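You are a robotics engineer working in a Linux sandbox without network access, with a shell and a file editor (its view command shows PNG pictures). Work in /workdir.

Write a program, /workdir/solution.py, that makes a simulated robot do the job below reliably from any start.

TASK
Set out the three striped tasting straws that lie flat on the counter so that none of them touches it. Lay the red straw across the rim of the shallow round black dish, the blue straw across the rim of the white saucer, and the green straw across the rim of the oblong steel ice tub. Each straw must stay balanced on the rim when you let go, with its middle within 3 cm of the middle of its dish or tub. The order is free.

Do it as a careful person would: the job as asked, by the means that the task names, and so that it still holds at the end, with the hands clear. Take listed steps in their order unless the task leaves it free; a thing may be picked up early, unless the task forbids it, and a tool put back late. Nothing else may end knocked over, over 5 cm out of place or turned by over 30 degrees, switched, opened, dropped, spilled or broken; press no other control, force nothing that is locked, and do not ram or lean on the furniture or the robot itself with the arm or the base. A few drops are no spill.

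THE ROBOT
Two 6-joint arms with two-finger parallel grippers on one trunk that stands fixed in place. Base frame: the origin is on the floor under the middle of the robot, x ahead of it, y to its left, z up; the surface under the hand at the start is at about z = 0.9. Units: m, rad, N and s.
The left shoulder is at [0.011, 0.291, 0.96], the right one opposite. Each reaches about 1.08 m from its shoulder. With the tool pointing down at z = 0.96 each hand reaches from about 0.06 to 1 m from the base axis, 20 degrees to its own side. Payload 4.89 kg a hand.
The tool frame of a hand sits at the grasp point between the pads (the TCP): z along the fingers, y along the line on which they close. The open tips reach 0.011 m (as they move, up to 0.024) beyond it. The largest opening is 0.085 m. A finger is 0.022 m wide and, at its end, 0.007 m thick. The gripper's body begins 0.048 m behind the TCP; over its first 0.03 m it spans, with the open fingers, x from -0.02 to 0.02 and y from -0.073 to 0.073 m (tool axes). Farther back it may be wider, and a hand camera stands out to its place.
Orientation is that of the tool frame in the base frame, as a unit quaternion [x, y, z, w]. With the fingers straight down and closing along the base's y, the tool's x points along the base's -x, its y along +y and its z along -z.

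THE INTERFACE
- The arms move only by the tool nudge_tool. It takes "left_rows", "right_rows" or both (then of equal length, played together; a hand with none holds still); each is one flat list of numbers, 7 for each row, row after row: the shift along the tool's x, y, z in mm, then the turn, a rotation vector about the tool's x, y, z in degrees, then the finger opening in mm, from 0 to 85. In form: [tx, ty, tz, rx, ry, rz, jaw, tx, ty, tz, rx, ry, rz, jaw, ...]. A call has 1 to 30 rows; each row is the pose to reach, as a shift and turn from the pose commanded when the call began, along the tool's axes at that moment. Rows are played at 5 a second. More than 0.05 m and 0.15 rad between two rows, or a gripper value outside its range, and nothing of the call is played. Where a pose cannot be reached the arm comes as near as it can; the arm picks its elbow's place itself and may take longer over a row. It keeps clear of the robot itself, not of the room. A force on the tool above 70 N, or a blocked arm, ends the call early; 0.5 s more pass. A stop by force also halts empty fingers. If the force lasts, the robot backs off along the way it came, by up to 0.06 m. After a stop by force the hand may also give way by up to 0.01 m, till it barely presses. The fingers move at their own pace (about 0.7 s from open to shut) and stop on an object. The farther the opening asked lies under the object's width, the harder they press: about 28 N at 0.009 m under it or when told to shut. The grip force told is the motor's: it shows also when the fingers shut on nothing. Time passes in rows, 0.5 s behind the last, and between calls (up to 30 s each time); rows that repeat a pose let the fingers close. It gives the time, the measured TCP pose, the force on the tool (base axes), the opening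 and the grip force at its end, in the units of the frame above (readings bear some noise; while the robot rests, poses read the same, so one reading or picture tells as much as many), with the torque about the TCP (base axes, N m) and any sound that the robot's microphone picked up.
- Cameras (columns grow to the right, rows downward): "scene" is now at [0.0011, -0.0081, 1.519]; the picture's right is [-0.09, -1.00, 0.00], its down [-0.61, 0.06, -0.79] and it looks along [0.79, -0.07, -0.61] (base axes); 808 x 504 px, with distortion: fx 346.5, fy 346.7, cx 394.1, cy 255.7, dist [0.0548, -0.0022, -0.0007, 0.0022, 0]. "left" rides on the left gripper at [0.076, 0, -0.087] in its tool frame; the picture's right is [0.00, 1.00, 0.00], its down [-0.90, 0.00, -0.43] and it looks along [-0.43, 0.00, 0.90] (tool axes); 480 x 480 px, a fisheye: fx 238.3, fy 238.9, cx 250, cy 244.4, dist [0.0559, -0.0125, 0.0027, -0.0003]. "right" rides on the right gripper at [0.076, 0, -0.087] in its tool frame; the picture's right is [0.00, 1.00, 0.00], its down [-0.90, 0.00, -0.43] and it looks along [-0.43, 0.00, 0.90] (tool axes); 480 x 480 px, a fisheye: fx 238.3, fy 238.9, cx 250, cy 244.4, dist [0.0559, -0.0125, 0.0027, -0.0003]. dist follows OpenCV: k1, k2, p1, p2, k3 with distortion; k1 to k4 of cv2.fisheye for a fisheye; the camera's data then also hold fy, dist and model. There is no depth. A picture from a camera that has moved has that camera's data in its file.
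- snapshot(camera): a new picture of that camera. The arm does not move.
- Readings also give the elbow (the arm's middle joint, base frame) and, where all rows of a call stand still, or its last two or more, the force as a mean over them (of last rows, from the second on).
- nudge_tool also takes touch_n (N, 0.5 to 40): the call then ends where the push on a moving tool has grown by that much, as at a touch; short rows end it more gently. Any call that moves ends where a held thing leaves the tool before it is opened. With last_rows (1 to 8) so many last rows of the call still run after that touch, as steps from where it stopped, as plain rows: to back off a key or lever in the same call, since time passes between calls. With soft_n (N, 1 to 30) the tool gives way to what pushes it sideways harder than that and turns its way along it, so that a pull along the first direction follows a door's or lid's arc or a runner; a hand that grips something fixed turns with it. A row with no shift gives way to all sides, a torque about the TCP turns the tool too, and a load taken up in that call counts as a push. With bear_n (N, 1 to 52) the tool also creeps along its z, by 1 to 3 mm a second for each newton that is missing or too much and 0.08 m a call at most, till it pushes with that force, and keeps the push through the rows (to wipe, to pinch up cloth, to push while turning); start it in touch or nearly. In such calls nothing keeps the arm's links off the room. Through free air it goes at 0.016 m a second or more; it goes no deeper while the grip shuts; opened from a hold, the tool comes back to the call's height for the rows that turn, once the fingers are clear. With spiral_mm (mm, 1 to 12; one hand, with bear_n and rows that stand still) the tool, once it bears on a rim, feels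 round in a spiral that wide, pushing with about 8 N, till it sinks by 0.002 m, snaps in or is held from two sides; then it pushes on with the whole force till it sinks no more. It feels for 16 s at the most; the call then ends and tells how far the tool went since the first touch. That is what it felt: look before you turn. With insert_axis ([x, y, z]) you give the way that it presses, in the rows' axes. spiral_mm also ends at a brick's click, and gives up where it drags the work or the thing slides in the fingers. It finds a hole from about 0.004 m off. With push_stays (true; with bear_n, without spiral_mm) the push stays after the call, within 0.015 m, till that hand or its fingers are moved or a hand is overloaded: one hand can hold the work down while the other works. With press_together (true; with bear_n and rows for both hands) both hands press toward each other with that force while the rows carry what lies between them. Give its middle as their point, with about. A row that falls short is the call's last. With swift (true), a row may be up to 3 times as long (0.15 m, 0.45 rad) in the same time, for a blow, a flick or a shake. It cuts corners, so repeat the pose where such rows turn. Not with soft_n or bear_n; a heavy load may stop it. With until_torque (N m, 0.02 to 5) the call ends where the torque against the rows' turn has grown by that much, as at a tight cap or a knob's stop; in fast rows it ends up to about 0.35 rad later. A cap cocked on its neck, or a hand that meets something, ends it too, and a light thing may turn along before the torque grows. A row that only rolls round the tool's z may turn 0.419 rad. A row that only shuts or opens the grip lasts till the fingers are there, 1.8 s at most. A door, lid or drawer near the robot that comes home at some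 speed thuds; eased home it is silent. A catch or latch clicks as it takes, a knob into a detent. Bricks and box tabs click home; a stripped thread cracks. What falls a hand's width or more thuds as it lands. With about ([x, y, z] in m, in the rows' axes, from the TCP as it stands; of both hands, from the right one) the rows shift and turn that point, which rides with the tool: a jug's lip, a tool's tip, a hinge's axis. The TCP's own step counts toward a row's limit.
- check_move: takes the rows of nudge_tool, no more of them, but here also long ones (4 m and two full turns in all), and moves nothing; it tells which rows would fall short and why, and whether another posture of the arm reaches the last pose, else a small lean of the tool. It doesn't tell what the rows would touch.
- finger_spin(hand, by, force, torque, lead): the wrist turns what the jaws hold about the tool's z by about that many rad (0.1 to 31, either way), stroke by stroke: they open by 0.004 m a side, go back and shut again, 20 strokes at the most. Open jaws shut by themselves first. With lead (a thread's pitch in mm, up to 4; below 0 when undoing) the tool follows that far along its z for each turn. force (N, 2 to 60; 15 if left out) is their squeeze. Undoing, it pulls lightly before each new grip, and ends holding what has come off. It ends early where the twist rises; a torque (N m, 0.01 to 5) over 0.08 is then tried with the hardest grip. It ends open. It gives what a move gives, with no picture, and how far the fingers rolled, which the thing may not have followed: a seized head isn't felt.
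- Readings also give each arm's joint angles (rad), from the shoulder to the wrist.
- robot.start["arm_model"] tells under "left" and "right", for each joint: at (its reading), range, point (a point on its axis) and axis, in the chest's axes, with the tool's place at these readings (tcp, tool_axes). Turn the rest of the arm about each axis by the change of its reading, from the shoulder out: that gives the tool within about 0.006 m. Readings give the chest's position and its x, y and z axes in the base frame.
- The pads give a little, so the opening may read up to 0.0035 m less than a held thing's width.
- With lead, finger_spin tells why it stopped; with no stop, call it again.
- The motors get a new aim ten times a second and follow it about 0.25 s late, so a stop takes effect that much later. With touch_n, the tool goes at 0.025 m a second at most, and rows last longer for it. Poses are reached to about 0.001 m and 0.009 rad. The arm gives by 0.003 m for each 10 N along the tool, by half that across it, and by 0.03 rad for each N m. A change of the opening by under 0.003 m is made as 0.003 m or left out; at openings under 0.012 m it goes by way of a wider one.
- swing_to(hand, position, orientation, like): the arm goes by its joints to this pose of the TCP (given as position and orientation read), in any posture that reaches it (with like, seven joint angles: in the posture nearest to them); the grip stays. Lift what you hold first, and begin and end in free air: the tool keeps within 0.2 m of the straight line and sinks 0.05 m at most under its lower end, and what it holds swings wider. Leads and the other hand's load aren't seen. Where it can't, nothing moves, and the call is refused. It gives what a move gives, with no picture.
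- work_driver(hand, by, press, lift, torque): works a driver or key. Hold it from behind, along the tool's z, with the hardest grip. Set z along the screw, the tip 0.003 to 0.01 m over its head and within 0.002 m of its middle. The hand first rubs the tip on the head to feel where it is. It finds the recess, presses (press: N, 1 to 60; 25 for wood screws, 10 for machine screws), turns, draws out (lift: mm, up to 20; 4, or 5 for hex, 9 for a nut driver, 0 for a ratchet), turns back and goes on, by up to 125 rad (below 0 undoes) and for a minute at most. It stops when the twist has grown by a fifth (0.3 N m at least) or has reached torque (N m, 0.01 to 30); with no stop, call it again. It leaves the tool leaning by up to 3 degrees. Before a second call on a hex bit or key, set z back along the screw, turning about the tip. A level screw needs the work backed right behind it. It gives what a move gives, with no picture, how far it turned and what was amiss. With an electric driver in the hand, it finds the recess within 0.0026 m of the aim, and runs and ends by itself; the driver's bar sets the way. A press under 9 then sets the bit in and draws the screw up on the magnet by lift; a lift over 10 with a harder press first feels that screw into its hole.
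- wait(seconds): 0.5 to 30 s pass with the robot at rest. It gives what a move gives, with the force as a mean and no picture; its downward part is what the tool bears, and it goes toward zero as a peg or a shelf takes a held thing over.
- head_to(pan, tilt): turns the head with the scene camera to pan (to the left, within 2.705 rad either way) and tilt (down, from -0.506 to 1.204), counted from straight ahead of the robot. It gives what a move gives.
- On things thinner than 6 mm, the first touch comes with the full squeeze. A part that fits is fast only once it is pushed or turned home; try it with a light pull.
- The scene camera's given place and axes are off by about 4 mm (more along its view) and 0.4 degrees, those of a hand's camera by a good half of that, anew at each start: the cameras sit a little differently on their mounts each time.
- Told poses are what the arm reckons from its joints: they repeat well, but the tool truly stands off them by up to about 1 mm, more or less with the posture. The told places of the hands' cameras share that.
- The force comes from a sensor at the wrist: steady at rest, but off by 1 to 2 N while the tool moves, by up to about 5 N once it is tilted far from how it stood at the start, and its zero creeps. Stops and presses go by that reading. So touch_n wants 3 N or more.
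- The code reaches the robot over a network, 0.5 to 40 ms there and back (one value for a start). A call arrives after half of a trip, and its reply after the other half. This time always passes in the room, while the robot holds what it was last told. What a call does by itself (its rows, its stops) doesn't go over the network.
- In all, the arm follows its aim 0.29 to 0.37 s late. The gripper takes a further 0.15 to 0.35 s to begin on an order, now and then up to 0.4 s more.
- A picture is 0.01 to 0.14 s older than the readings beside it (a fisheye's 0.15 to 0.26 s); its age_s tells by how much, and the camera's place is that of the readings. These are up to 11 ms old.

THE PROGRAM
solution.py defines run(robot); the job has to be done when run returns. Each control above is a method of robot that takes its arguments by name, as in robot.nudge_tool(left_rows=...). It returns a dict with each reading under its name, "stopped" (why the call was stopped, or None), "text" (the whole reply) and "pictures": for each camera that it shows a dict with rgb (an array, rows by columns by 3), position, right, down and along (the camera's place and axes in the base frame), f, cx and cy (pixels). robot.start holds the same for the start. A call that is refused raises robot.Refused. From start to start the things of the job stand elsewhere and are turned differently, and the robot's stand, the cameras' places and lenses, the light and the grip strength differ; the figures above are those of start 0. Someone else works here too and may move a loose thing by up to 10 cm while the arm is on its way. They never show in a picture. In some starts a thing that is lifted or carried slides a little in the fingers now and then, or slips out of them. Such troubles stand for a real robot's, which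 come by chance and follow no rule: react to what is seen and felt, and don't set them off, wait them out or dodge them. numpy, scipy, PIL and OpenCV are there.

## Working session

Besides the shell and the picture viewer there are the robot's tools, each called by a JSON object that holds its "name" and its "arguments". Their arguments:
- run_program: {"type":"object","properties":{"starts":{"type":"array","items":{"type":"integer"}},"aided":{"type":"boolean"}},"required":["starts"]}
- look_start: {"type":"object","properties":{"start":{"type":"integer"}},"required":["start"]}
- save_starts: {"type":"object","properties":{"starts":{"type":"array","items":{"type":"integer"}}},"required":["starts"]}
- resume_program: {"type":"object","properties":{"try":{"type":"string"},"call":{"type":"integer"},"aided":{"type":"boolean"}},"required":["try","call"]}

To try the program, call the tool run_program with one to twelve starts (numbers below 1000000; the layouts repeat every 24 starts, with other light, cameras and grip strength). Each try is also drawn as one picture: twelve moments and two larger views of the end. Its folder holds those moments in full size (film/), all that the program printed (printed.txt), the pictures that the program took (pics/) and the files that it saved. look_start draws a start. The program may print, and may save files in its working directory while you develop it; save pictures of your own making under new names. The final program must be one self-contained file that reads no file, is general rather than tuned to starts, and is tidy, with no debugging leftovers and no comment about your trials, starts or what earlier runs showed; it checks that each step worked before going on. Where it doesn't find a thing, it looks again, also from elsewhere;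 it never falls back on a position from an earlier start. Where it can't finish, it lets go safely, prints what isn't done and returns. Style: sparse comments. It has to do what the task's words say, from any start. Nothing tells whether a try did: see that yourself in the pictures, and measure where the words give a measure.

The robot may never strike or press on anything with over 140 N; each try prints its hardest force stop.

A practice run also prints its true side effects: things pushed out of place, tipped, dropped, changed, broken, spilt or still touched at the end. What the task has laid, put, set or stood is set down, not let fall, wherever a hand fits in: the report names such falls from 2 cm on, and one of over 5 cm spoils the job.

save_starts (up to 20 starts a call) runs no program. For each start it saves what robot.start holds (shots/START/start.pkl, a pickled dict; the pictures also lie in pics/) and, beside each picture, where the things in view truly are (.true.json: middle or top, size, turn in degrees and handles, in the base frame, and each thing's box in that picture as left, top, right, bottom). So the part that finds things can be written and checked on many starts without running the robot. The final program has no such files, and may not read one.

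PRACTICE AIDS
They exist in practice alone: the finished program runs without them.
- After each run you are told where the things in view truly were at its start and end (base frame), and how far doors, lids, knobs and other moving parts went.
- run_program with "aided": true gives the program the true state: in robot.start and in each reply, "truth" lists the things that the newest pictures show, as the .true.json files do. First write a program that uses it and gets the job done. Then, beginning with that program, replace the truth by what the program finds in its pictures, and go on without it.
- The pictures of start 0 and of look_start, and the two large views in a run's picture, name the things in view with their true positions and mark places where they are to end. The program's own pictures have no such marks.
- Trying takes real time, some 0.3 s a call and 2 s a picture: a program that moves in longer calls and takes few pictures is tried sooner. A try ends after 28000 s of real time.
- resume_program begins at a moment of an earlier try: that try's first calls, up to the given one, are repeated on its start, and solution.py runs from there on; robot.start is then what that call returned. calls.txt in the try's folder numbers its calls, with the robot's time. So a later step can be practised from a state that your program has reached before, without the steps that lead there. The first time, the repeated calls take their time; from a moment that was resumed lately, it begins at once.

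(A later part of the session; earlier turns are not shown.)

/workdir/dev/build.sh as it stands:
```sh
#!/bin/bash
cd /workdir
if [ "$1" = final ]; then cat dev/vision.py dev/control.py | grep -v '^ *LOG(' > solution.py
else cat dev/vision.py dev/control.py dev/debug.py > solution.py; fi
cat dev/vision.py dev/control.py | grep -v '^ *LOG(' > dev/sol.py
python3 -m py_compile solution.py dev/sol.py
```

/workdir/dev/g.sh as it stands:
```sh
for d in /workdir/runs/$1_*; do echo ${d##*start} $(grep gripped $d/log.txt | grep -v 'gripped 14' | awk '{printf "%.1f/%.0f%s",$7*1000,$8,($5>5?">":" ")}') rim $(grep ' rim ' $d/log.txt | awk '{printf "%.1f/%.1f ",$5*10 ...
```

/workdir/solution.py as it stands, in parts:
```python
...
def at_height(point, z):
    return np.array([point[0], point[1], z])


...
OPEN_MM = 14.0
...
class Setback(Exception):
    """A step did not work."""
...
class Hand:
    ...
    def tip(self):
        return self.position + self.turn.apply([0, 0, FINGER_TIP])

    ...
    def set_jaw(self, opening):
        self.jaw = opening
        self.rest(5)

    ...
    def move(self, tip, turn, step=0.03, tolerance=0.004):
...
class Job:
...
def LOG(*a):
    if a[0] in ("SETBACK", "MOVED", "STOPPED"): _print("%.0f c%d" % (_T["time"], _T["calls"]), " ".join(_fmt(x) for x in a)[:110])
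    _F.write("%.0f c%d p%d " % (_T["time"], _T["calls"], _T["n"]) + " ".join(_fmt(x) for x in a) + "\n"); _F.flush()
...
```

{"name": "run_program", "arguments": {"starts": [13,18,19,14,10,29,1,2], "aided": true}}

```text
start 13: the program ran to its end; ended at 308 s after 240 calls; force stops 0; side effects: none; picture: runs/015_start13/film.png
truly, at the start (base frame, m): paper straw middle [0.504, -0.057, 0.903], turned -90.0 degrees; rimming dish middle [0.777, -0.008, 0.913], turned -22.0 degrees; paper straw middle [0.626, -0.036, 0.903], turned -90.0 degrees; saucer middle [0.682, -0.288, 0.91], turned -179.0 degrees; paper straw middle [0.525, -0.246, 0.903], turned -90.0 degrees; ice tub middle [0.576, 0.179, 0.925], turned 7.0 degrees; sponge middle [0.61, -0.5, 0.916]; ice cube middle [0.535, 0.154, 0.917], turned 7.0 degrees; ice cube middle [0.53, 0.194, 0.917], turned 15.0 degrees; ice cube middle [0.578, 0.159, 0.917], turned 17.0 degrees; ice cube middle [0.574, 0.199, 0.917], turned 10.0 degrees; ice cube middle [0.622, 0.164, 0.917], turned -7.0 degrees; ice cube middle [0.617, 0.204, 0.917], turned -6.0 degrees; kitchen scale tare button middle [0.764, -0.615, 0.919], slid to -0.0 (shut 0.0, open 0.002); sugar sachet middle [0.72, 0.165, 0.939]; sweetener sachet middle [0.728, 0.165, 0.94]
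truly, at the end (base frame, m): paper straw middle [0.781, -0.002, 0.929], turned -90.0 degrees; rimming dish middle [0.777, -0.008, 0.913], turned -22.0 degrees; paper straw middle [0.68, -0.291, 0.923], turned -90.0 degrees; saucer middle [0.682, -0.288, 0.91], turned -179.0 degrees; paper straw middle [0.579, 0.183, 0.953], turned -90.0 degrees; ice tub middle [0.576, 0.179, 0.925], turned 7.0 degrees; sponge middle [0.61, -0.5, 0.916]; stemless glass middle [0.566, 0.77, 0.959], turned -43.0 degrees; stemless glass middle [0.638, 0.687, 0.959], turned -168.0 degrees; coaster middle [0.6, -0.68, 0.909], turned -70.0 degrees; coaster middle [0.6, -0.68, 0.903], turned -90.0 degrees; stemless glass middle [0.643, 0.601, 0.959], turned 67.0 degrees; stemless glass middle [0.65, 0.782, 0.959], turned 4.0 degrees; stemless glass middle [0.64, 0.51, 0.959], turned -58.0 degrees; wine glass middle [0.666, 0.866, 1.015], turned 145.0 degrees; stemless glass middle [0.722, 0.693, 0.959], turned -121.0 degrees
truly, parts that move: kitchen scale tare button slides from 0 (shut) to 2 (open) mm: -0 at the start, -0 to -0 on the way, -0 at the end; top counter drawer slides from 0 (shut) to 400 (open) mm: 0 at the start, 0 to 0 on the way, 0 at the end
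54 c30 STOPPED stopped in row 5 (right hand): the held thing left the tool; the commanded pose is now the measured on
54 c30 SETBACK the straw slipped out of the fingers
89 c56 STOPPED stopped in row 10 (right hand): the held thing left the tool; the commanded pose is now the measured o
89 c56 SETBACK the straw slipped out of the fingers
233 c169 STOPPED stopped in row 15 (right hand): the held thing left the tool; the commanded pose is now the measured o
233 c169 SETBACK the straw slipped out of the fingers

start 18: the program ran to its end; ended at 204 s after 152 calls; force stops 0; side effects: none; picture: runs/015_start18/film.png
truly, at the start (base frame, m): paper straw middle [0.462, -0.006, 0.903], turned -90.0 degrees; rimming dish middle [0.705, 0.006, 0.913], turned -83.0 degrees; paper straw middle [0.529, 0.023, 0.903], turned -90.0 degrees; saucer middle [0.601, -0.236, 0.91], turned 16.0 degrees; paper straw middle [0.437, -0.161, 0.903], turned -90.0 degrees; ice tub middle [0.469, 0.247, 0.925], turned -90.0 degrees; ice cube middle [0.489, 0.203, 0.917], turned -103.0 degrees; ice cube middle [0.489, 0.247, 0.917], turned -87.0 degrees; ice cube middle [0.449, 0.203, 0.917], turned -104.0 degrees; sugar sachet middle [0.67, 0.215, 0.939]; ice cube middle [0.449, 0.247, 0.917], turned -80.0 degrees; sweetener sachet middle [0.678, 0.215, 0.94]; ice cube middle [0.489, 0.291, 0.917], turned -82.0 degrees; sugar sachet middle [0.669, 0.262, 0.936]; ice cube middle [0.449, 0.291, 0.917], turned -90.0 degrees; sugar sachet middle [0.678, 0.262, 0.936]
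truly, at the end (base frame, m): paper straw middle [0.707, 0.005, 0.929], turned -90.0 degrees; rimming dish middle [0.705, 0.006, 0.913], turned -83.0 degrees; paper straw middle [0.601, -0.237, 0.923], turned -90.0 degrees; saucer middle [0.601, -0.236, 0.91], turned 16.0 degrees; paper straw middle [0.47, 0.245, 0.953], turned -90.0 degrees; ice tub middle [0.469, 0.247, 0.925], turned -90.0 degrees; sponge middle [0.56, -0.45, 0.916]; stemless glass middle [0.516, 0.82, 0.959], turned -43.0 degrees; coaster middle [0.55, -0.63, 0.909], turned -70.0 degrees; coaster middle [0.55, -0.63, 0.903], turned -90.0 degrees; stemless glass middle [0.593, 0.651, 0.959], turned 67.0 degrees; stemless glass middle [0.588, 0.737, 0.959], turned -168.0 degrees; stemless glass middle [0.59, 0.56, 0.959], turned -58.0 degrees; stemless glass middle [0.6, 0.832, 0.959], turned 4.0 degrees; kitchen scale tare button middle [0.714, -0.565, 0.919], slid to -0.0 (shut 0.0, open 0.002); highball glass middle [0.56, -0.77, 0.983], turned 161.0 degrees
truly, parts that move: kitchen scale tare button slides from 0 (shut) to 2 (open) mm: -0 at the start, -0 to -0 on the way, -0 at the end; top counter drawer slides from 0 (shut) to 400 (open) mm: 0 at the start, 0 to 0 on the way, 0 at the end

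start 19: the program ran to its end; ended at 226 s after 195 calls; force stops 0; side effects: none; picture: runs/015_start19/film.png
truly, at the start (base frame, m): paper straw middle [0.517, -0.167, 0.903], turned -90.0 degrees; rimming dish middle [0.809, 0.003, 0.913], turned 145.0 degrees; paper straw middle [0.487, -0.088, 0.903], turned -90.0 degrees; saucer middle [0.679, -0.25, 0.91], turned 48.0 degrees; paper straw middle [0.555, 0.059, 0.903], turned -90.0 degrees; ice tub middle [0.491, 0.258, 0.925], turned 131.0 degrees; ice cube middle [0.505, 0.212, 0.917], turned 139.0 degrees; ice cube middle [0.535, 0.238, 0.917], turned 131.0 degrees; ice cube middle [0.476, 0.245, 0.917], turned 134.0 degrees; ice cube middle [0.506, 0.271, 0.917], turned 142.0 degrees; sugar sachet middle [0.67, 0.215, 0.939]; sweetener sachet middle [0.678, 0.215, 0.94]; ice cube middle [0.447, 0.278, 0.917], turned 119.0 degrees; ice cube middle [0.477, 0.304, 0.917], turned 117.0 degrees; sugar sachet middle [0.669, 0.262, 0.936]; sugar sachet middle [0.678, 0.262, 0.936]
truly, at the end (base frame, m): paper straw middle [0.812, 0.0, 0.929], turned -90.0 degrees; rimming dish middle [0.809, 0.003, 0.913], turned 145.0 degrees; paper straw middle [0.68, -0.252, 0.923], turned -90.0 degrees; saucer middle [0.679, -0.25, 0.91], turned 48.0 degrees; paper straw middle [0.494, 0.257, 0.953], turned -105.0 degrees; ice tub middle [0.491, 0.258, 0.925], turned 131.0 degrees; sponge middle [0.56, -0.45, 0.916]; stemless glass middle [0.516, 0.82, 0.959], turned -43.0 degrees; coaster middle [0.55, -0.63, 0.909], turned -70.0 degrees; coaster middle [0.55, -0.63, 0.903], turned -90.0 degrees; stemless glass middle [0.593, 0.651, 0.959], turned 67.0 degrees; stemless glass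 middle [0.588, 0.737, 0.959], turned -168.0 degrees; stemless glass middle [0.59, 0.56, 0.959], turned -58.0 degrees; stemless glass middle [0.6, 0.832, 0.959], turned 4.0 degrees; kitchen scale tare button middle [0.714, -0.565, 0.919], slid to -0.0 (shut 0.0, open 0.002); highball glass middle [0.56, -0.77, 0.983], turned 161.0 degrees
truly, parts that move: top counter drawer slides from 0 (shut) to 400 (open) mm: 0 at the start, 0 to 0 on the way, 0 at the end; kitchen scale tare button slides from 0 (shut) to 2 (open) mm: -0 at the start, -0 to -0 on the way, -0 at the end
50 c31 STOPPED stopped in row 10 (right hand): the held thing left the tool; the commanded pose is now the measured o
50 c31 SETBACK the straw slipped out of the fingers

start 14: the program ran to its end; ended at 205 s after 193 calls; force stops 0; side effects: none; picture: runs/015_start14/film.png
truly, at the start (base frame, m): paper straw middle [0.492, 0.082, 0.903], turned -90.0 degrees; rimming dish middle [0.854, 0.116, 0.913], turned 165.0 degrees; paper straw middle [0.553, 0.031, 0.903], turned -90.0 degrees; saucer middle [0.768, -0.152, 0.91], turned -109.0 degrees; paper straw middle [0.638, -0.214, 0.903], turned -90.0 degrees; ice tub middle [0.591, 0.229, 0.925], turned -174.0 degrees; ice cube middle [0.545, 0.244, 0.917], turned 172.0 degrees; ice cube middle [0.549, 0.205, 0.917], turned 173.0 degrees; ice cube middle [0.589, 0.249, 0.917], turned -164.0 degrees; ice cube middle [0.593, 0.209, 0.917], turned -171.0 degrees; ice cube middle [0.633, 0.253, 0.917], turned -174.0 degrees; ice cube middle [0.637, 0.213, 0.917], turned -166.0 degrees; sponge middle [0.61, -0.4, 0.916]; sugar sachet middle [0.72, 0.265, 0.939]; sweetener sachet middle [0.728, 0.265, 0.94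]; sugar sachet middle [0.719, 0.312, 0.936]
truly, at the end (base frame, m): paper straw middle [0.855, 0.115, 0.929], turned -85.0 degrees; rimming dish middle [0.854, 0.116, 0.913], turned 165.0 degrees; paper straw middle [0.766, -0.156, 0.923], turned -90.0 degrees; saucer middle [0.768, -0.152, 0.91], turned -109.0 degrees; paper straw middle [0.592, 0.228, 0.953], turned -90.0 degrees; ice tub middle [0.591, 0.229, 0.925], turned -174.0 degrees; sponge middle [0.61, -0.4, 0.916]; coaster middle [0.6, -0.58, 0.909], turned -70.0 degrees; coaster middle [0.6, -0.58, 0.903], turned -90.0 degrees; stemless glass middle [0.566, 0.87, 0.959], turned -43.0 degrees; stemless glass middle [0.643, 0.701, 0.959], turned 67.0 degrees; stemless glass middle [0.64, 0.61, 0.959], turned -58.0 degrees; highball glass middle [0.61, -0.72, 0.983], turned 161.0 degrees; stemless glass middle [0.638, 0.787, 0.959], turned -168.0 degrees; stemless glass middle [0.645, 0.523, 0.959], turned 177.0 degrees; kitchen scale tare button middle [0.764, -0.515, 0.919], slid to -0.0 (shut 0.0, open 0.002)
truly, parts that move: kitchen scale tare button slides from 0 (shut) to 2 (open) mm: -0 at the start, -0 to -0 on the way, -0 at the end; top counter drawer slides from 0 (shut) to 400 (open) mm: 0 at the start, 0 to 0 on the way, 0 at the end

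start 10: the program ran to its end; ended at 250 s after 208 calls; force stops 0; side effects: none; picture: runs/015_start10/film.png
truly, at the start (base frame, m): paper straw middle [0.575, -0.097, 0.903], turned -90.0 degrees; rimming dish middle [0.791, 0.012, 0.913], turned -111.0 degrees; paper straw middle [0.437, -0.017, 0.903], turned -90.0 degrees; saucer middle [0.739, -0.264, 0.91], turned -2.0 degrees; paper straw middle [0.637, -0.115, 0.903], turned -90.0 degrees; ice tub middle [0.526, 0.232, 0.925], turned 104.0 degrees; ice cube middle [0.517, 0.185, 0.917], turned 112.0 degrees; ice cube middle [0.556, 0.194, 0.917], turned 103.0 degrees; ice cube middle [0.507, 0.227, 0.917], turned 107.0 degrees; ice cube middle [0.545, 0.237, 0.917], turned 114.0 degrees; sugar sachet middle [0.67, 0.215, 0.939]; sweetener sachet middle [0.678, 0.215, 0.94]; ice cube middle [0.496, 0.27, 0.917], turned 91.0 degrees; ice cube middle [0.535, 0.279, 0.917], turned 90.0 degrees; sugar sachet middle [0.669, 0.262, 0.936]; sugar sachet middle [0.677, 0.262, 0.936]
truly, at the end (base frame, m): paper straw middle [0.794, 0.012, 0.929], turned -90.0 degrees; rimming dish middle [0.791, 0.012, 0.913], turned -111.0 degrees; paper straw middle [0.741, -0.264, 0.923], turned -90.0 degrees; saucer middle [0.739, -0.264, 0.91], turned -2.0 degrees; paper straw middle [0.527, 0.23, 0.953], turned -90.0 degrees; ice tub middle [0.526, 0.232, 0.925], turned 103.0 degrees; sponge middle [0.56, -0.45, 0.916]; coaster middle [0.55, -0.63, 0.909], turned -70.0 degrees; coaster middle [0.55, -0.63, 0.903], turned -90.0 degrees; stemless glass middle [0.592, 0.652, 0.959], turned 67.0 degrees; stemless glass middle [0.588, 0.737, 0.959], turned -168.0 degrees; stemless glass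 middle [0.59, 0.56, 0.959], turned -58.0 degrees; kitchen scale tare button middle [0.714, -0.565, 0.919], slid to -0.0 (shut 0.0, open 0.002); highball glass middle [0.56, -0.77, 0.983], turned 161.0 degrees; stemless glass middle [0.595, 0.474, 0.959], turned 177.0 degrees; stemless glass middle [0.676, 0.654, 0.959], turned 114.0 degrees
truly, parts that move: kitchen scale tare button slides from 0 (shut) to 2 (open) mm: -0 at the start, -0 to -0 on the way, -0 at the end; top counter drawer slides from 0 (shut) to 400 (open) mm: 0 at the start, 0 to 0 on the way, 0 at the end
159 c114 STOPPED stopped in row 4 (right hand): the held thing left the tool; the commanded pose is now the measured on
164 c116 SETBACK the straw slipped out of the fingers

start 29: the program ran to its end; ended at 206 s after 164 calls; force stops 0; side effects: none; picture: runs/015_start29/film.png
truly, at the start (base frame, m): paper straw middle [0.62, -0.066, 0.903], turned -90.0 degrees; rimming dish middle [0.868, -0.062, 0.913], turned -79.0 degrees; paper straw middle [0.498, -0.121, 0.903], turned -90.0 degrees; saucer middle [0.866, -0.266, 0.91], turned -149.0 degrees; paper straw middle [0.648, -0.302, 0.903], turned -90.0 degrees; ice tub middle [0.515, 0.163, 0.925], turned 101.0 degrees; ice cube middle [0.504, 0.116, 0.917], turned 109.0 degrees; ice cube middle [0.495, 0.159, 0.917], turned 105.0 degrees; sponge middle [0.61, -0.5, 0.916]; ice cube middle [0.543, 0.124, 0.917], turned 101.0 degrees; ice cube middle [0.535, 0.167, 0.917], turned 112.0 degrees; ice cube middle [0.487, 0.202, 0.917], turned 89.0 degrees; ice cube middle [0.526, 0.21, 0.917], turned 87.0 degrees; sugar sachet middle [0.72, 0.165, 0.939]; sweetener sachet middle [0.728, 0.165,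 0.94]; sugar sachet middle [0.719, 0.212, 0.936]
truly, at the end (base frame, m): paper straw middle [0.873, -0.064, 0.929], turned -90.0 degrees; rimming dish middle [0.868, -0.062, 0.913], turned -79.0 degrees; paper straw middle [0.867, -0.268, 0.923], turned -80.0 degrees; saucer middle [0.866, -0.266, 0.91], turned -149.0 degrees; paper straw middle [0.518, 0.163, 0.953], turned -90.0 degrees; ice tub middle [0.515, 0.163, 0.925], turned 101.0 degrees; sponge middle [0.61, -0.5, 0.916]; stemless glass middle [0.566, 0.77, 0.959], turned -43.0 degrees; stemless glass middle [0.638, 0.687, 0.959], turned -168.0 degrees; coaster middle [0.6, -0.68, 0.909], turned -70.0 degrees; coaster middle [0.6, -0.68, 0.903], turned -90.0 degrees; stemless glass middle [0.643, 0.601, 0.959], turned 67.0 degrees; stemless glass middle [0.65, 0.782, 0.959], turned 4.0 degrees; stemless glass middle [0.64, 0.51, 0.959], turned -58.0 degrees; wine glass middle [0.666, 0.866, 1.015], turned 145.0 degrees; stemless glass middle [0.722, 0.693, 0.959], turned -121.0 degrees
truly, parts that move: kitchen scale tare button slides from 0 (shut) to 2 (open) mm: -0 at the start, -0 to -0 on the way, -0 at the end; top counter drawer slides from 0 (shut) to 400 (open) mm: 0 at the start, 0 to 0 on the way, 0 at the end

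start 1: the program ran to its end; ended at 198 s after 186 calls; force stops 0; side effects: none; picture: runs/015_start1/film.png
truly, at the start (base frame, m): paper straw middle [0.531, 0.027, 0.903], turned -90.0 degrees; rimming dish middle [0.799, 0.013, 0.913], turned 173.0 degrees; paper straw middle [0.676, -0.253, 0.903], turned -90.0 degrees; saucer middle [0.933, -0.22, 0.91], turned 82.0 degrees; paper straw middle [0.638, -0.234, 0.903], turned -90.0 degrees; ice tub middle [0.582, 0.233, 0.925], turned -162.0 degrees; ice cube middle [0.546, 0.2, 0.917], turned -174.0 degrees; ice cube middle [0.588, 0.214, 0.917], turned -159.0 degrees; ice cube middle [0.534, 0.238, 0.917], turned -176.0 degrees; ice cube middle [0.576, 0.252, 0.917], turned -151.0 degrees; ice cube middle [0.63, 0.228, 0.917], turned -154.0 degrees; ice cube middle [0.618, 0.266, 0.917], turned -162.0 degrees; sponge middle [0.66, -0.45, 0.916]; sugar sachet middle [0.77, 0.215, 0.939]; sweetener sachet middle [0.778, 0.215, 0.94]; sugar sachet middle [0.769, 0.262, 0.936]
truly, at the end (base frame, m): paper straw middle [0.802, 0.011, 0.929], turned -90.0 degrees; rimming dish middle [0.799, 0.013, 0.913], turned 173.0 degrees; paper straw middle [0.932, -0.222, 0.923], turned -90.0 degrees; saucer middle [0.933, -0.22, 0.91], turned 82.0 degrees; paper straw middle [0.585, 0.232, 0.953], turned -90.0 degrees; ice tub middle [0.582, 0.233, 0.925], turned -162.0 degrees; sponge middle [0.66, -0.45, 0.916]; coaster middle [0.65, -0.63, 0.909], turned -70.0 degrees; stemless glass middle [0.616, 0.82, 0.959], turned -43.0 degrees; coaster middle [0.65, -0.63, 0.903], turned -90.0 degrees; stemless glass middle [0.688, 0.737, 0.959], turned -168.0 degrees; stemless glass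 middle [0.692, 0.652, 0.959], turned 67.0 degrees; stemless glass middle [0.69, 0.56, 0.959], turned -58.0 degrees; highball glass middle [0.66, -0.77, 0.983], turned 161.0 degrees; stemless glass middle [0.7, 0.832, 0.959], turned 4.0 degrees
truly, parts that move: kitchen scale tare button slides from 0 (shut) to 2 (open) mm: -0 at the start, -0 to -0 on the way, -0 at the end; top counter drawer slides from 0 (shut) to 400 (open) mm: 0 at the start, 0 to 0 on the way, 0 at the end

start 2: the program ran to its end; ended at 201 s after 171 calls; force stops 0; side effects: none; picture: runs/015_start2/film.png
truly, at the start (base frame, m): paper straw middle [0.509, -0.184, 0.903], turned -90.0 degrees; rimming dish middle [0.66, -0.261, 0.913], turned 4.0 degrees; paper straw middle [0.55, -0.207, 0.903], turned -90.0 degrees; saucer middle [0.922, -0.299, 0.91], turned -146.0 degrees; paper straw middle [0.489, -0.32, 0.903], turned -90.0 degrees; ice tub middle [0.545, 0.231, 0.925], turned -156.0 degrees; sponge middle [0.61, -0.5, 0.916]; ice cube middle [0.513, 0.195, 0.917], turned -168.0 degrees; ice cube middle [0.553, 0.213, 0.917], turned -153.0 degrees; ice cube middle [0.497, 0.231, 0.917], turned -170.0 degrees; ice cube middle [0.537, 0.249, 0.917], turned -146.0 degrees; ice cube middle [0.593, 0.231, 0.917], turned -148.0 degrees; ice cube middle [0.577, 0.267, 0.917], turned -156.0 degrees; sugar sachet middle [0.72, 0.165, 0.939]; sweetener sachet middle [0.728, 0.165, 0.94]; kitchen scale tare button middle [0.764, -0.615, 0.919], slid to -0.0 (shut 0.0, open 0.002)
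truly, at the end (base frame, m): paper straw middle [0.662, -0.263, 0.929], turned -90.0 degrees; rimming dish middle [0.66, -0.261, 0.913], turned 3.0 degrees; paper straw middle [0.923, -0.301, 0.923], turned -90.0 degrees; saucer middle [0.922, -0.299, 0.91], turned -146.0 degrees; paper straw middle [0.545, 0.229, 0.953], turned -90.0 degrees; ice tub middle [0.545, 0.231, 0.925], turned -156.0 degrees; sponge middle [0.61, -0.5, 0.916]; stemless glass middle [0.566, 0.77, 0.959], turned -43.0 degrees; stemless glass middle [0.638, 0.687, 0.959], turned -168.0 degrees; coaster middle [0.6, -0.68, 0.909], turned -70.0 degrees; coaster middle [0.6, -0.68, 0.903], turned -90.0 degrees; stemless glass middle [0.642, 0.602, 0.959], turned 67.0 degrees; stemless glass middle [0.65, 0.782, 0.959], turned 4.0 degrees; stemless glass middle [0.64, 0.51, 0.959], turned -58.0 degrees; stemless glass middle [0.722, 0.693, 0.959], turned -121.0 degrees; kitchen scale tare button middle [0.764, -0.615, 0.919], slid to -0.0 (shut 0.0, open 0.002)
truly, parts that move: kitchen scale tare button slides from 0 (shut) to 2 (open) mm: -0 at the start, -0 to -0 on the way, -0 at the end; top counter drawer slides from 0 (shut) to 400 (open) mm: 0 at the start, 0 to 0 on the way, 0 at the end
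```

```bash
cd /workdir && bash dev/g.sh 015; grep -h -v 'gripped' runs/015_start13/log.txt | cut -c1-170 | head -90
```

```text
1 5.7/3>5.9/0>5.1/6 5.9/0>5.9/0>5.1/5 5.9/0>5.9/0>5.1/6 rim -0.7/1.8 0.4/2.4 -0.1/2.6
10 6.4/0>5.3/5>5.9/0>5.3/7 5.9/0>5.9/0>5.3/7 5.9/0>5.9/0>5.3/7 5.9/0>6.4/0>5.6/3>5.3/7 rim 1.5/2.7 0.2/2.5 0.6/2.8
13 6.4/0>5.6/2>5.9/0>5.3/5 5.9/0>5.6/0>5.3/5 5.6/1>5.9/0>5.3/5 5.9/0>5.9/0>5.3/5 5.9/0>5.9/0>5.3/5 5.9/0>5.9/0>5.3/5 rim 0.9/2.0 -0.4/2.9 0.4/2.4
14 6.1/2>6.1/0>5.3/5 6.1/0>6.1/0>5.3/4 6.1/0>6.1/0>5.3/4 rim 0.3/1.9 -0.5/2.5 -0.7/2.5
18 5.6/4>6.0/0>5.2/6 6.0/0>6.0/0>5.2/6 6.0/0>6.0/0>5.2/6 rim 0.2/3.1 0.1/3.0 0.3/2.6
19 5.9/2>5.9/0>5.1/5 5.9/0>5.5/0>5.1/6 5.9/0>5.9/0>5.1/5 5.9/0>5.9/0>5.1/5 rim 1.3/2.4 0.5/1.6 0.1/2.3
2 5.6/5>6.0/0>5.2/7 6.0/0>6.0/0>5.2/6 6.0/0>6.0/0>5.2/7 rim -0.0/2.1 0.3/2.2 -0.5/1.6
29 6.5/0>5.6/4>5.9/0>5.3/8 5.9/0>5.9/0>5.3/7 5.9/0>5.9/0>5.3/8 rim 0.1/2.5 0.0/1.4 0.1/2.7
11 c5 p1 overview red:S[0.504 -0.056 0.9030 y90.0 p0.0 s0.05 e(0 1 0)] blue:S[0.626 -0.034 0.9030 y90.0 p0.0 s0.06 e(0 2 0)] green:S[0.524 -0.248 0.9030 y90.0 p0.0 s0.05 
21 c9 p2 vessel dish V[0.780 -0.012 y0 s0.97 e(3 -4)]
24 c12 p3 locate red S[0.504 -0.059 0.9037 y89.8 p0.1 s1.00 e(-0 -2 1)]
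28 c16 p4 hover red S[0.504 -0.058 0.9050 y89.8 p0.0 s1.00 e(0 -1 2)] True [ 0.     -0.0014  0.    ]
28 c16 p4 grip [0. 0. 0.]
33 c18 p4 touch True [ 0.5042 -0.058   0.8998] 0.7000 [ 0.504  -0.0583  0.905 ]
54 c30 p4 STOPPED stopped in row 5 (right hand): the held thing left the tool; the commanded pose is now the measured one (0.5936 -0.0436 0.9927)
54 c30 p4 SETBACK the straw slipped out of the fingers
60 c37 p5 vessel dish V[0.780 -0.010 y0 s0.97 e(3 -2)]
62 c40 p6 locate red S[0.548 -0.050 0.9011 y89.7 p-0.1 s1.00 e(-1 1 -2)]
67 c44 p7 hover red S[0.549 -0.058 0.9021 y89.8 p0.2 s1.00 e(-0 -7 -1)] True [ 0.     -0.0013  0.0022]
67 c44 p7 grip [0. 0. 0.]
72 c46 p7 touch True [ 0.5488 -0.0581  0.9   ] 0.5000 [ 0.5488 -0.058   0.9021]
89 c56 p7 STOPPED stopped in row 10 (right hand): the held thing left the tool; the commanded pose is now the measured one (0.7230 -0.0221 0.9921)
89 c56 p7 SETBACK the straw slipped out of the fingers
96 c63 p8 vessel dish V[0.780 -0.010 y0 s0.97 e(3 -2)]
97 c66 p9 locate red S[0.670 -0.022 0.9021 y90.2 p0.0 s1.00 e(-2 1 -1)]
99 c69 p10 locate red S[0.671 -0.022 0.9021 y90.2 p0.1 s1.00 e(-1 1 -1)]
103 c73 p11 hover red S[0.672 -0.030 0.9030 y90.3 p0.4 s1.00 e(-0 -7 0)] True [ 0.     -0.0014  0.0014]
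103 c73 p11 grip [0. 0. 0.]
108 c75 p11 touch True [ 0.6709 -0.0302  0.8999] 0.5000 [ 0.6717 -0.0304  0.903 ]
125 c86 p12 INHAND [-7.8 -0.2 22.1] (0.9660 0.9740) -90.0000 157
125 c86 p12 held S[0.779 -0.011 0.9713 y-90.4 p-0.1 s1.00 e(-0 -8 1)] [ 0.2848  0.1018 -3.66  ] [1.     0.0051 0.0014] 0.0053 4.5000
125 c86 p12 over dish V[0.778 -0.014 y0 s0.87 e(1 -6)] [-90.   0.]
129 c89 p13 INHAND [-7.5 -0.2 21.3] (0.9290 0.9370) -90.0000 158
129 c89 p13 held S[0.780 -0.010 0.9333 y-90.2 p0.0 s1.00 e(-1 -8 0)] [ 0.161   0.4327 -3.506 ] [ 1.      0.0012 -0.    ] 0.0053 5.0000
135 c93 p13 rim 0.0009 2.0000
142 c100 p14 vessel dish V[0.778 -0.012 y0 s0.88 e(1 -4)]
144 c105 p15 locate red S[0.781 -0.001 0.9282 y89.8 p-0.0 s1.00 e(-0 1 -1)]
144 c105 p15 DONE red
146 c108 p16 vessel saucer V[0.680 -0.292 y0 s0.84 e(-2 -4)]
149 c111 p17 locate blue S[0.625 -0.038 0.9019 y89.9 p0.1 s1.00 e(-1 -2 -1)]
153 c115 p18 hover blue S[0.626 -0.038 0.9033 y89.9 p0.2 s1.00 e(-0 -2 0)] True [ 0.     -0.0014  0.0015]
153 c115 p18 grip [0. 0. 0.]
158 c117 p18 touch True [ 0.6257 -0.0379  0.8998] 0.6000 [ 0.6256 -0.0376  0.9033]
177 c128 p19 INHAND [-2.2  0.7 21.6] (0.9650 0.9740) -90.0000 23
177 c128 p19 held S[0.681 -0.292 0.9699 y-90.2 p-0.4 s1.00 e(0 -2 -0)] [-0.3082  0.6578 -2.7769] [0.9999 0.0041 0.0102] 0.0053 5.1000
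177 c128 p19 over saucer V[0.682 -0.294 y0 s0.78 e(0 -6)] [-90.   0.]
181 c131 p20 INHAND [-1.4  0.4 21. ] (0.9230 0.9320) -90.0000 23
181 c131 p20 held S[0.680 -0.292 0.9279 y-89.7 p0.2 s1.00 e(-0 -1 -0)] [-0.2862  0.4415 -3.3708] [1.     0.0034 0.0071] 0.0053 4.4000
190 c137 p20 rim -0.0004 2.9000
197 c143 p21 vessel saucer V[0.680 -0.290 y0 s0.73 e(-2 -2)]
199 c146 p22 locate blue S[0.680 -0.293 0.9217 y90.2 p0.0 s1.00 e(-0 -2 -1)]
199 c146 p22 DONE blue
202 c150 p23 vessel tub V[0.578 0.176 y6 s0.81 e(2 -3)]
206 c153 p24 locate green S[0.524 -0.248 0.9016 y89.8 p-0.1 s1.00 e(-1 -2 -1)]
210 c157 p25 hover green S[0.525 -0.247 0.9031 y89.7 p0.0 s1.00 e(-0 -1 0)] True [ 0.     -0.0014  0.0019]
210 c157 p25 grip [0. 0. 0.]
215 c159 p25 touch True [ 0.525  -0.247   0.8999] 0.8000 [ 0.5249 -0.2474  0.9031]
233 c169 p25 STOPPED stopped in row 15 (right hand): the held thing left the tool; the commanded pose is now the measured one (0.5593 0.0227 0.9928)
233 c169 p25 SETBACK the straw slipped out of the fingers
240 c176 p26 vessel tub V[0.578 0.176 y6 s0.80 e(2 -3)]
242 c179 p27 locate green S[0.553 -0.020 0.9012 y89.6 p0.1 s1.00 e(-0 0 -2)]
246 c183 p28 hover green S[0.553 -0.028 0.9027 y89.4 p0.1 s1.00 e(0 -8 -0)] True [ 0.     -0.0014  0.0021]
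246 c183 p28 grip [0. 0. 0.]
253 c186 p28 touch True [ 0.5532 -0.028   0.8999] 0.8000 [ 0.5531 -0.0276  0.9027]
271 c197 p29 INHAND [-7.2 -0.4 22.9] (0.9650 0.9740) -90.0000 158
271 c197 p29 held S[0.577 0.176 0.9703 y-90.1 p0.3 s1.00 e(-1 -7 0)] [-0.4937  0.4319 -1.9133] [ 1.      0.0038 -0.0046] 0.0053 4.5000
271 c197 p29 over tub V[0.578 0.176 y6 s0.76 e(2 -3)] [-90.   0.]
274 c200 p30 INHAND [-7.5 -0.1 23.6] (0.9520 0.9610) -90.0000 157
274 c200 p30 held S[0.578 0.176 0.9565 y-90.6 p-0.0 s1.00 e(-1 -7 0)] [-0.6177  0.517  -1.3756] [ 1.      0.007  -0.0026] 0.0053 5.2000
282 c205 p30 rim 0.0004 2.4000
289 c212 p31 vessel tub V[0.576 0.176 y6 s0.72 e(0 -3)]
290 c216 p32 locate green S[0.578 0.184 0.9513 y89.6 p0.3 s1.00 e(-1 1 -2)]
290 c216 p32 DONE green
293 c220 p33 vessel dish V[0.780 -0.012 y0 s0.88 e(3 -4)]
294 c225 p34 locate red S[0.781 -0.001 0.9277 y89.8 p0.1 s1.00 e(-0 1 -1)]
294 c225 p34 DONE red
297 c228 p35 vessel saucer V[0.682 -0.290 y0 s0.74 e(0 -2)]
298 c231 p36 locate blue S[0.680 -0.293 0.9215 y90.2 p0.0 s1.00 e(-0 -2 -1)]
298 c231 p36 DONE blue
302 c235 p37 vessel tub V[0.574 0.176 y6 s0.76 e(-2 -3)]
304 c239 p38 locate green S[0.578 0.175 0.9512 y89.6 p0.3 s1.00 e(-1 -8 -2)]
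304 c239 p38 DONE green
308 c240 p38 PRINT The red straw lies across the dish.
308 c240 p38 PRINT The blue straw lies across the saucer.
308 c240 p38 PRINT The green straw lies across the tub.
```

```bash
cd /workdir && cat > dev/exp_drop.py <<'E'

_set_down = Job.set_down
_done = {}
def _bad(self, colour, place, level):
    if _done.get(colour, 0) >= 1:
        return _set_down(self, colour, place, level)
    _done[colour] = _done.get(colour, 0) + 1
    rng = np.random.default_rng(int(abs(self.robot.start["right_position"][0]) * 1e4) + len(colour) + 7 * _done[colour])
    off = np.array([rng.choice([-1, 1]) * rng.uniform(0.03, 0.095), rng.uniform(-0.045, 0.045), 0])
    turn = Rotation.from_euler("Z", rng.uniform(-0.5, 0.5)) * level
    h = self.hand
    h.move(at_height(place + turn.apply(off), h.tip[2]), turn, 0.02)
    LOG("DROP", colour, off)
    h.set_jaw(OPEN_MM); h.jaw = 13.9
    raise Setback("test drop " + colour)
Job.set_down = _bad
E
dev/build.sh && cat dev/exp_drop.py >> solution.py
```

```text
(no output)
```

{"name": "run_program", "arguments": {"starts": [3,4,6,7,9,11], "aided": true}}

```text
start 3: the program ran to its end; ended at 453 s after 482 calls; force stops 0; side effects: glass of straws straw3 on the floor; picture: runs/016_start3/film.png
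truly, at the start (base frame, m): paper straw middle [0.447, -0.074, 0.903], turned -90.0 degrees; rimming dish middle [0.707, 0.056, 0.913], turned -3.0 degrees; paper straw middle [0.581, -0.089, 0.903], turned -90.0 degrees; saucer middle [0.816, -0.155, 0.91], turned 116.0 degrees; paper straw middle [0.539, -0.115, 0.903], turned -90.0 degrees; ice tub middle [0.476, 0.265, 0.925], turned 112.0 degrees; sugar sachet middle [0.67, 0.265, 0.939]; sweetener sachet middle [0.678, 0.265, 0.94]; sugar sachet middle [0.669, 0.312, 0.936]; sugar sachet middle [0.678, 0.312, 0.936]; sweetener sachet middle [0.743, 0.265, 0.949]; sugar sachet middle [0.67, 0.359, 0.939]; sugar sachet middle [0.752, 0.265, 0.951]; sweetener sachet middle [0.678, 0.359, 0.94]; sugar sachet middle [0.746, 0.312, 0.953]; sugar sachet middle [0.753, 0.312, 0.953]
truly, at the end (base frame, m): paper straw middle [0.714, 0.058, 0.929], turned -110.0 degrees; rimming dish middle [0.707, 0.056, 0.913], turned -3.0 degrees; paper straw middle [0.821, -0.157, 0.923], turned -110.0 degrees; saucer middle [0.815, -0.155, 0.91], turned 117.0 degrees; paper straw middle [0.292, 0.401, 0.003], turned -86.0 degrees; ice tub middle [0.476, 0.265, 0.925], turned 112.0 degrees; sponge middle [0.56, -0.4, 0.916]; coaster middle [0.55, -0.58, 0.909], turned -70.0 degrees; coaster middle [0.55, -0.58, 0.903], turned -90.0 degrees; stemless glass middle [0.593, 0.701, 0.959], turned 67.0 degrees; stemless glass middle [0.59, 0.61, 0.959], turned -58.0 degrees; stemless glass middle [0.588, 0.787, 0.959], turned -168.0 degrees; highball glass middle [0.56, -0.72, 0.983], turned 161.0 degrees; stemless glass middle [0.595, 0.523, 0.959], turned 177.0 degrees; kitchen scale tare button middle [0.714, -0.515, 0.919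], slid to -0.0 (shut 0.0, open 0.002); stemless glass middle [0.676, 0.704, 0.959], turned 114.0 degrees
truly, parts that move: kitchen scale tare button slides from 0 (shut) to 2 (open) mm: -0 at the start, -0 to -0 on the way, -0 at the end; top counter drawer slides from 0 (shut) to 400 (open) mm: 0 at the start, 0 to 0 on the way, 0 at the end
54 c30 SETBACK test drop blue
147 c100 SETBACK test drop red
235 c171 STOPPED stopped in row 8 (right hand): the held thing left the tool; the commanded pose is now the measured on
235 c171 SETBACK the straw slipped out of the fingers
277 c200 SETBACK test drop green
300 c249 SETBACK the green straw is not to be seen
324 c283 SETBACK the green straw is not to be seen
346 c318 SETBACK the green straw is not to be seen
369 c352 SETBACK the green straw is not to be seen
391 c386 SETBACK the green straw is not to be seen
414 c420 SETBACK the green straw is not to be seen
436 c454 SETBACK the green straw is not to be seen
Not done: the green straw is not across the tub (it does not stay there).

start 4: the program ran to its end; ended at 334 s after 297 calls; force stops 0; side effects: glass of straws straw8 broken; paper straw was let fall 5 cm into its place; picture: runs/016_start4/film.png
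truly, at the start (base frame, m): paper straw middle [0.548, -0.149, 0.903], turned -90.0 degrees; rimming dish middle [0.798, 0.077, 0.913], turned -66.0 degrees; paper straw middle [0.608, -0.09, 0.903], turned -90.0 degrees; saucer middle [0.75, -0.128, 0.91], turned 107.0 degrees; paper straw middle [0.492, 0.104, 0.903], turned -90.0 degrees; ice tub middle [0.591, 0.223, 0.925], turned -60.0 degrees; ice cube middle [0.552, 0.251, 0.917], turned -61.0 degrees; ice cube middle [0.574, 0.213, 0.917], turned -50.0 degrees; ice cube middle [0.587, 0.271, 0.917], turned -52.0 degrees; ice cube middle [0.608, 0.233, 0.917], turned -57.0 degrees; ice cube middle [0.595, 0.175, 0.917], turned -74.0 degrees; ice cube middle [0.63, 0.195, 0.917], turned -73.0 degrees; sugar sachet middle [0.72, 0.265, 0.939]; sweetener sachet middle [0.728, 0.265, 0.94]; sugar sachet middle [0.719, 0.312, 0.936]; sugar sachet middle [0.727, 0.312, 0.936]
truly, at the end (base frame, m): paper straw middle [0.8, 0.075, 0.929], turned -110.0 degrees; rimming dish middle [0.798, 0.077, 0.913], turned -66.0 degrees; paper straw middle [0.748, -0.131, 0.923], turned -110.0 degrees; saucer middle [0.75, -0.128, 0.91], turned 108.0 degrees; paper straw middle [0.592, 0.22, 0.953], turned -75.0 degrees; ice tub middle [0.591, 0.223, 0.925], turned -60.0 degrees; sponge middle [0.61, -0.4, 0.916]; coaster middle [0.6, -0.58, 0.909], turned -70.0 degrees; coaster middle [0.6, -0.58, 0.903], turned -90.0 degrees; stemless glass middle [0.566, 0.87, 0.959], turned -43.0 degrees; stemless glass middle [0.642, 0.702, 0.959], turned 67.0 degrees; highball glass middle [0.61, -0.72, 0.983], turned 161.0 degrees; stemless glass middle [0.64, 0.61, 0.959], turned -58.0 degrees; stemless glass middle [0.638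, 0.787, 0.959], turned -168.0 degrees; stemless glass middle [0.645, 0.524, 0.959], turned 177.0 degrees; kitchen scale tare button middle [0.764, -0.515, 0.919], slid to -0.0 (shut 0.0, open 0.002)
truly, parts that move: kitchen scale tare button slides from 0 (shut) to 2 (open) mm: -0 at the start, -0 to -0 on the way, -0 at the end; top counter drawer slides from 0 (shut) to 400 (open) mm: 0 at the start, 0 to 0 on the way, 0 at the end
61 c39 SETBACK test drop red
145 c122 STOPPED stopped in row 8 (right hand): the held thing left the tool; the commanded pose is now the measured on
145 c122 SETBACK the straw slipped out of the fingers
180 c149 SETBACK test drop blue
266 c218 SETBACK test drop green

start 6: the program ran to its end; ended at 342 s after 446 calls; force stops 0; side effects: glass of straws straw8 broken; paper straw was let fall 5 cm into its place; picture: runs/016_start6/film.png
truly, at the start (base frame, m): paper straw middle [0.498, -0.128, 0.903], turned -90.0 degrees; rimming dish middle [0.851, -0.009, 0.913], turned -88.0 degrees; paper straw middle [0.577, -0.131, 0.903], turned -90.0 degrees; saucer middle [0.808, -0.319, 0.91], turned -69.0 degrees; paper straw middle [0.631, -0.118, 0.903], turned -90.0 degrees; ice tub middle [0.58, 0.108, 0.925], turned 71.0 degrees; sponge middle [0.61, -0.5, 0.916]; ice cube middle [0.561, 0.114, 0.917], turned 75.0 degrees; ice cube middle [0.547, 0.073, 0.917], turned 80.0 degrees; ice cube middle [0.575, 0.156, 0.917], turned 59.0 degrees; ice cube middle [0.599, 0.102, 0.917], turned 82.0 degrees; ice cube middle [0.585, 0.06, 0.917], turned 72.0 degrees; kitchen scale tare button middle [0.764, -0.615, 0.919], slid to -0.0 (shut 0.0, open 0.002); ice cube middle [0.613, 0.143, 0.917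], turned 58.0 degrees; coaster middle [0.6, -0.68, 0.909], turned -70.0 degrees; coaster middle [0.6, -0.68, 0.903], turned -90.0 degrees
truly, at the end (base frame, m): paper straw middle [0.853, -0.01, 0.929], turned -110.0 degrees; rimming dish middle [0.851, -0.009, 0.913], turned -88.0 degrees; paper straw middle [0.806, -0.32, 0.923], turned -110.0 degrees; saucer middle [0.811, -0.32, 0.91], turned -74.0 degrees; paper straw middle [0.595, 0.218, 0.939], turned -112.0 degrees; ice tub middle [0.58, 0.108, 0.925], turned 72.0 degrees; sponge middle [0.61, -0.5, 0.916]; stemless glass middle [0.566, 0.77, 0.959], turned -43.0 degrees; stemless glass middle [0.638, 0.687, 0.959], turned -168.0 degrees; coaster middle [0.6, -0.68, 0.909], turned -70.0 degrees; coaster middle [0.6, -0.68, 0.903], turned -90.0 degrees; stemless glass middle [0.642, 0.602, 0.959], turned 67.0 degrees; stemless glass middle [0.65, 0.782, 0.959], turned 4.0 degrees; stemless glass middle [0.64, 0.51, 0.959], turned -58.0 degrees; wine glass middle [0.666, 0.866, 1.015], turned 145.0 degrees; stemless glass middle [0.722, 0.693, 0.959], turned -121.0 degrees
truly, parts that move: kitchen scale tare button slides from 0 (shut) to 2 (open) mm: -0 at the start, -0 to -0 on the way, -0 at the end; top counter drawer slides from 0 (shut) to 400 (open) mm: 0 at the start, 0 to 0 on the way, 0 at the end
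56 c34 SETBACK test drop red
148 c120 SETBACK test drop blue
177 c141 MOVED saucer (0.8080 -0.3200 0.9110) -69.0000 (0.8110 -0.3210 0.9110) -75.0000 (0.7867 -0.4004 0.9426)
243 c190 SETBACK test drop green
255 c219 SETBACK the green straw is out of reach
264 c246 SETBACK the green straw is out of reach
273 c273 SETBACK the green straw is out of reach
282 c300 SETBACK the green straw is out of reach
292 c327 SETBACK the green straw is out of reach
301 c355 SETBACK the green straw is out of reach
310 c382 SETBACK the green straw is out of reach
Not done: the green straw is not across the tub (it does not stay there).

start 7: the program ran to its end; ended at 439 s after 575 calls; force stops 0; side effects: paper straw was let fall 3 cm into its place; picture: runs/016_start7/film.png
truly, at the start (base frame, m): paper straw middle [0.486, -0.103, 0.903], turned -90.0 degrees; rimming dish middle [0.755, 0.025, 0.913], turned -110.0 degrees; paper straw middle [0.567, -0.107, 0.903], turned -90.0 degrees; saucer middle [0.932, -0.203, 0.91], turned 142.0 degrees; paper straw middle [0.602, -0.139, 0.903], turned -90.0 degrees; ice tub middle [0.535, 0.272, 0.925], turned 147.0 degrees; ice cube middle [0.561, 0.231, 0.917], turned 155.0 degrees; ice cube middle [0.583, 0.265, 0.917], turned 147.0 degrees; ice cube middle [0.524, 0.255, 0.917], turned 150.0 degrees; ice cube middle [0.546, 0.289, 0.917], turned 157.0 degrees; ice cube middle [0.487, 0.279, 0.917], turned 135.0 degrees; ice cube middle [0.509, 0.313, 0.917], turned 133.0 degrees; sugar sachet middle [0.72, 0.265, 0.939]; sweetener sachet middle [0.728, 0.265, 0.94]; sugar sachet middle [0.719, 0.312, 0.936]; sugar sachet middle [0.728, 0.312, 0.936]
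truly, at the end (base frame, m): paper straw middle [0.757, 0.022, 0.929], turned -111.0 degrees; rimming dish middle [0.755, 0.025, 0.913], turned -110.0 degrees; paper straw middle [0.983, -0.295, 0.903], turned -115.0 degrees; saucer middle [0.932, -0.203, 0.91], turned 142.0 degrees; paper straw middle [0.538, 0.27, 0.953], turned -110.0 degrees; ice tub middle [0.535, 0.272, 0.925], turned 147.0 degrees; sponge middle [0.61, -0.4, 0.916]; coaster middle [0.6, -0.58, 0.909], turned -70.0 degrees; coaster middle [0.6, -0.58, 0.903], turned -90.0 degrees; stemless glass middle [0.566, 0.87, 0.959], turned -43.0 degrees; stemless glass middle [0.643, 0.701, 0.959], turned 67.0 degrees; stemless glass middle [0.64, 0.61, 0.959], turned -58.0 degrees; highball glass middle [0.61, -0.72, 0.983], turned 161.0 degrees; stemless glass middle [0.638, 0.787, 0.959], turned -168.0 degrees; stemless glass middle [0.645, 0.523, 0.959], turned 177.0 degrees; kitchen scale tare button middle [0.764, -0.515, 0.919], slid to -0.0 (shut 0.0, open 0.002)
truly, parts that move: kitchen scale tare button slides from 0 (shut) to 2 (open) mm: -0 at the start, -0 to -0 on the way, -0 at the end; top counter drawer slides from 0 (shut) to 400 (open) mm: 0 at the start, 0 to 0 on the way, 0 at the end; grenadine pump slides from 0 (shut) to 13 (open) mm: -0 at the start, -0 to -0 on the way, -0 at the end
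56 c34 SETBACK test drop blue
79 c74 SETBACK the fingers did not get round the blue straw
113 c121 SETBACK the grip on the blue straw failed
136 c161 SETBACK the fingers did not get round the blue straw
159 c203 SETBACK the fingers did not get round the blue straw
180 c243 SETBACK the fingers did not get round the blue straw
202 c283 SETBACK the fingers did not get round the blue straw
235 c329 SETBACK the grip on the blue straw failed
287 c388 SETBACK test drop red
383 c472 SETBACK the right hand did not get there (out of reach)
Not done: the blue straw is not across the saucer (it does not stay there).

start 9: the program ran to its end; ended at 359 s after 316 calls; force stops 0; side effects: none; picture: runs/016_start9/film.png
truly, at the start (base frame, m): paper straw middle [0.484, -0.156, 0.903], turned -90.0 degrees; rimming dish middle [0.775, -0.099, 0.913], turned 81.0 degrees; paper straw middle [0.556, -0.248, 0.903], turned -90.0 degrees; saucer middle [0.886, -0.316, 0.91], turned -18.0 degrees; paper straw middle [0.574, -0.205, 0.903], turned -90.0 degrees; ice tub middle [0.578, 0.159, 0.925], turned 1.0 degrees; ice cube middle [0.535, 0.138, 0.917], turned 1.0 degrees; ice cube middle [0.578, 0.139, 0.917], turned 12.0 degrees; ice cube middle [0.534, 0.178, 0.917], turned 9.0 degrees; ice cube middle [0.578, 0.179, 0.917], turned 5.0 degrees; ice cube middle [0.622, 0.14, 0.917], turned -13.0 degrees; ice cube middle [0.621, 0.18, 0.917], turned -11.0 degrees; sugar sachet middle [0.72, 0.165, 0.939]; sweetener sachet middle [0.728, 0.165, 0.94]; sugar sachet middle [0.719, 0.212, 0.936]; sugar sachet middle [0.727, 0.212, 0.936]
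truly, at the end (base frame, m): paper straw middle [0.777, -0.101, 0.929], turned -110.0 degrees; rimming dish middle [0.775, -0.099, 0.913], turned 81.0 degrees; paper straw middle [0.883, -0.318, 0.923], turned -110.0 degrees; saucer middle [0.886, -0.316, 0.91], turned -18.0 degrees; paper straw middle [0.578, 0.158, 0.953], turned -110.0 degrees; ice tub middle [0.578, 0.159, 0.925], turned 1.0 degrees; sponge middle [0.61, -0.5, 0.916]; stemless glass middle [0.566, 0.77, 0.959], turned -43.0 degrees; stemless glass middle [0.638, 0.687, 0.959], turned -168.0 degrees; coaster middle [0.6, -0.68, 0.909], turned -70.0 degrees; coaster middle [0.6, -0.68, 0.903], turned -90.0 degrees; stemless glass middle [0.642, 0.602, 0.959], turned 67.0 degrees; stemless glass middle [0.65, 0.782, 0.959], turned 4.0 degrees; stemless glass middle [0.64, 0.51, 0.959], turned -58.0 degrees; stemless glass middle [0.722, 0.693, 0.959], turned -121.0 degrees; kitchen scale tare button middle [0.764, -0.615, 0.919], slid to -0.0 (shut 0.0, open 0.002)
truly, parts that move: kitchen scale tare button slides from 0 (shut) to 2 (open) mm: -0 at the start, -0 to -0 on the way, -0 at the end; top counter drawer slides from 0 (shut) to 400 (open) mm: 0 at the start, 0 to 0 on the way, 0 at the end
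53 c29 STOPPED stopped in row 4 (right hand): the held thing left the tool; the commanded pose is now the measured on
53 c29 SETBACK the straw slipped out of the fingers
139 c99 STOPPED stopped in row 5 (right hand): the held thing left the tool; the commanded pose is now the measured on
139 c99 SETBACK the straw slipped out of the fingers
181 c130 SETBACK test drop red
276 c200 SETBACK test drop green
287 c231 SETBACK the green straw is out of reach

start 11: the program ran to its end; ended at 390 s after 342 calls; force stops 0; side effects: none; picture: runs/016_start11/film.png
truly, at the start (base frame, m): paper straw middle [0.484, -0.117, 0.903], turned -90.0 degrees; rimming dish middle [0.831, 0.069, 0.913], turned -163.0 degrees; paper straw middle [0.512, -0.132, 0.903], turned -90.0 degrees; saucer middle [0.757, -0.261, 0.91], turned 134.0 degrees; paper straw middle [0.592, -0.268, 0.903], turned -90.0 degrees; ice tub middle [0.523, 0.143, 0.925], turned 153.0 degrees; sponge middle [0.61, -0.45, 0.916]; ice cube middle [0.475, 0.145, 0.917], turned 141.0 degrees; ice cube middle [0.514, 0.125, 0.917], turned 156.0 degrees; ice cube middle [0.493, 0.181, 0.917], turned 139.0 degrees; ice cube middle [0.532, 0.161, 0.917], turned 163.0 degrees; ice cube middle [0.553, 0.105, 0.917], turned 161.0 degrees; ice cube middle [0.571, 0.141, 0.917], turned 153.0 degrees; kitchen scale tare button middle [0.764, -0.565, 0.919], slid to -0.0 (shut 0.0, open 0.002); coaster middle [0.6, -0.63, 0.909], turned -70.0 degrees; coaster middle [0.6, -0.63, 0.903], turned -90.0 degrees
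truly, at the end (base frame, m): paper straw middle [0.833, 0.068, 0.929], turned -110.0 degrees; rimming dish middle [0.831, 0.069, 0.913], turned -163.0 degrees; paper straw middle [0.756, -0.261, 0.923], turned -110.0 degrees; saucer middle [0.756, -0.265, 0.91], turned 130.0 degrees; paper straw middle [0.521, 0.141, 0.953], turned -110.0 degrees; ice tub middle [0.523, 0.143, 0.925], turned 153.0 degrees; sponge middle [0.61, -0.45, 0.916]; stemless glass middle [0.566, 0.82, 0.959], turned -43.0 degrees; coaster middle [0.6, -0.63, 0.909], turned -70.0 degrees; coaster middle [0.6, -0.63, 0.903], turned -90.0 degrees; stemless glass middle [0.638, 0.737, 0.959], turned -168.0 degrees; stemless glass middle [0.642, 0.652, 0.959], turned 67.0 degrees; stemless glass middle [0.64, 0.56, 0.959], turned -58.0 degrees; stemless glass middle [0.65, 0.832, 0.959], turned 4.0 degrees; highball glass middle [0.61, -0.77, 0.983], turned 161.0 degrees; stemless glass middle [0.645, 0.474, 0.959], turned 177.0 degrees
truly, parts that move: kitchen scale tare button slides from 0 (shut) to 2 (open) mm: -0 at the start, -0 to -0 on the way, -0 at the end; top counter drawer slides from 0 (shut) to 400 (open) mm: 0 at the start, 0 to 0 on the way, 0 at the end
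54 c36 STOPPED stopped in row 22 (right hand): the held thing left the tool; the commanded pose is now the measured o
54 c36 SETBACK the straw slipped out of the fingers
96 c79 SETBACK test drop red
187 c170 SETBACK test drop blue
279 c239 STOPPED stopped in row 16 (right hand): the held thing left the tool; the commanded pose is now the measured o
279 c239 SETBACK the straw slipped out of the fingers
322 c271 SETBACK test drop green
```

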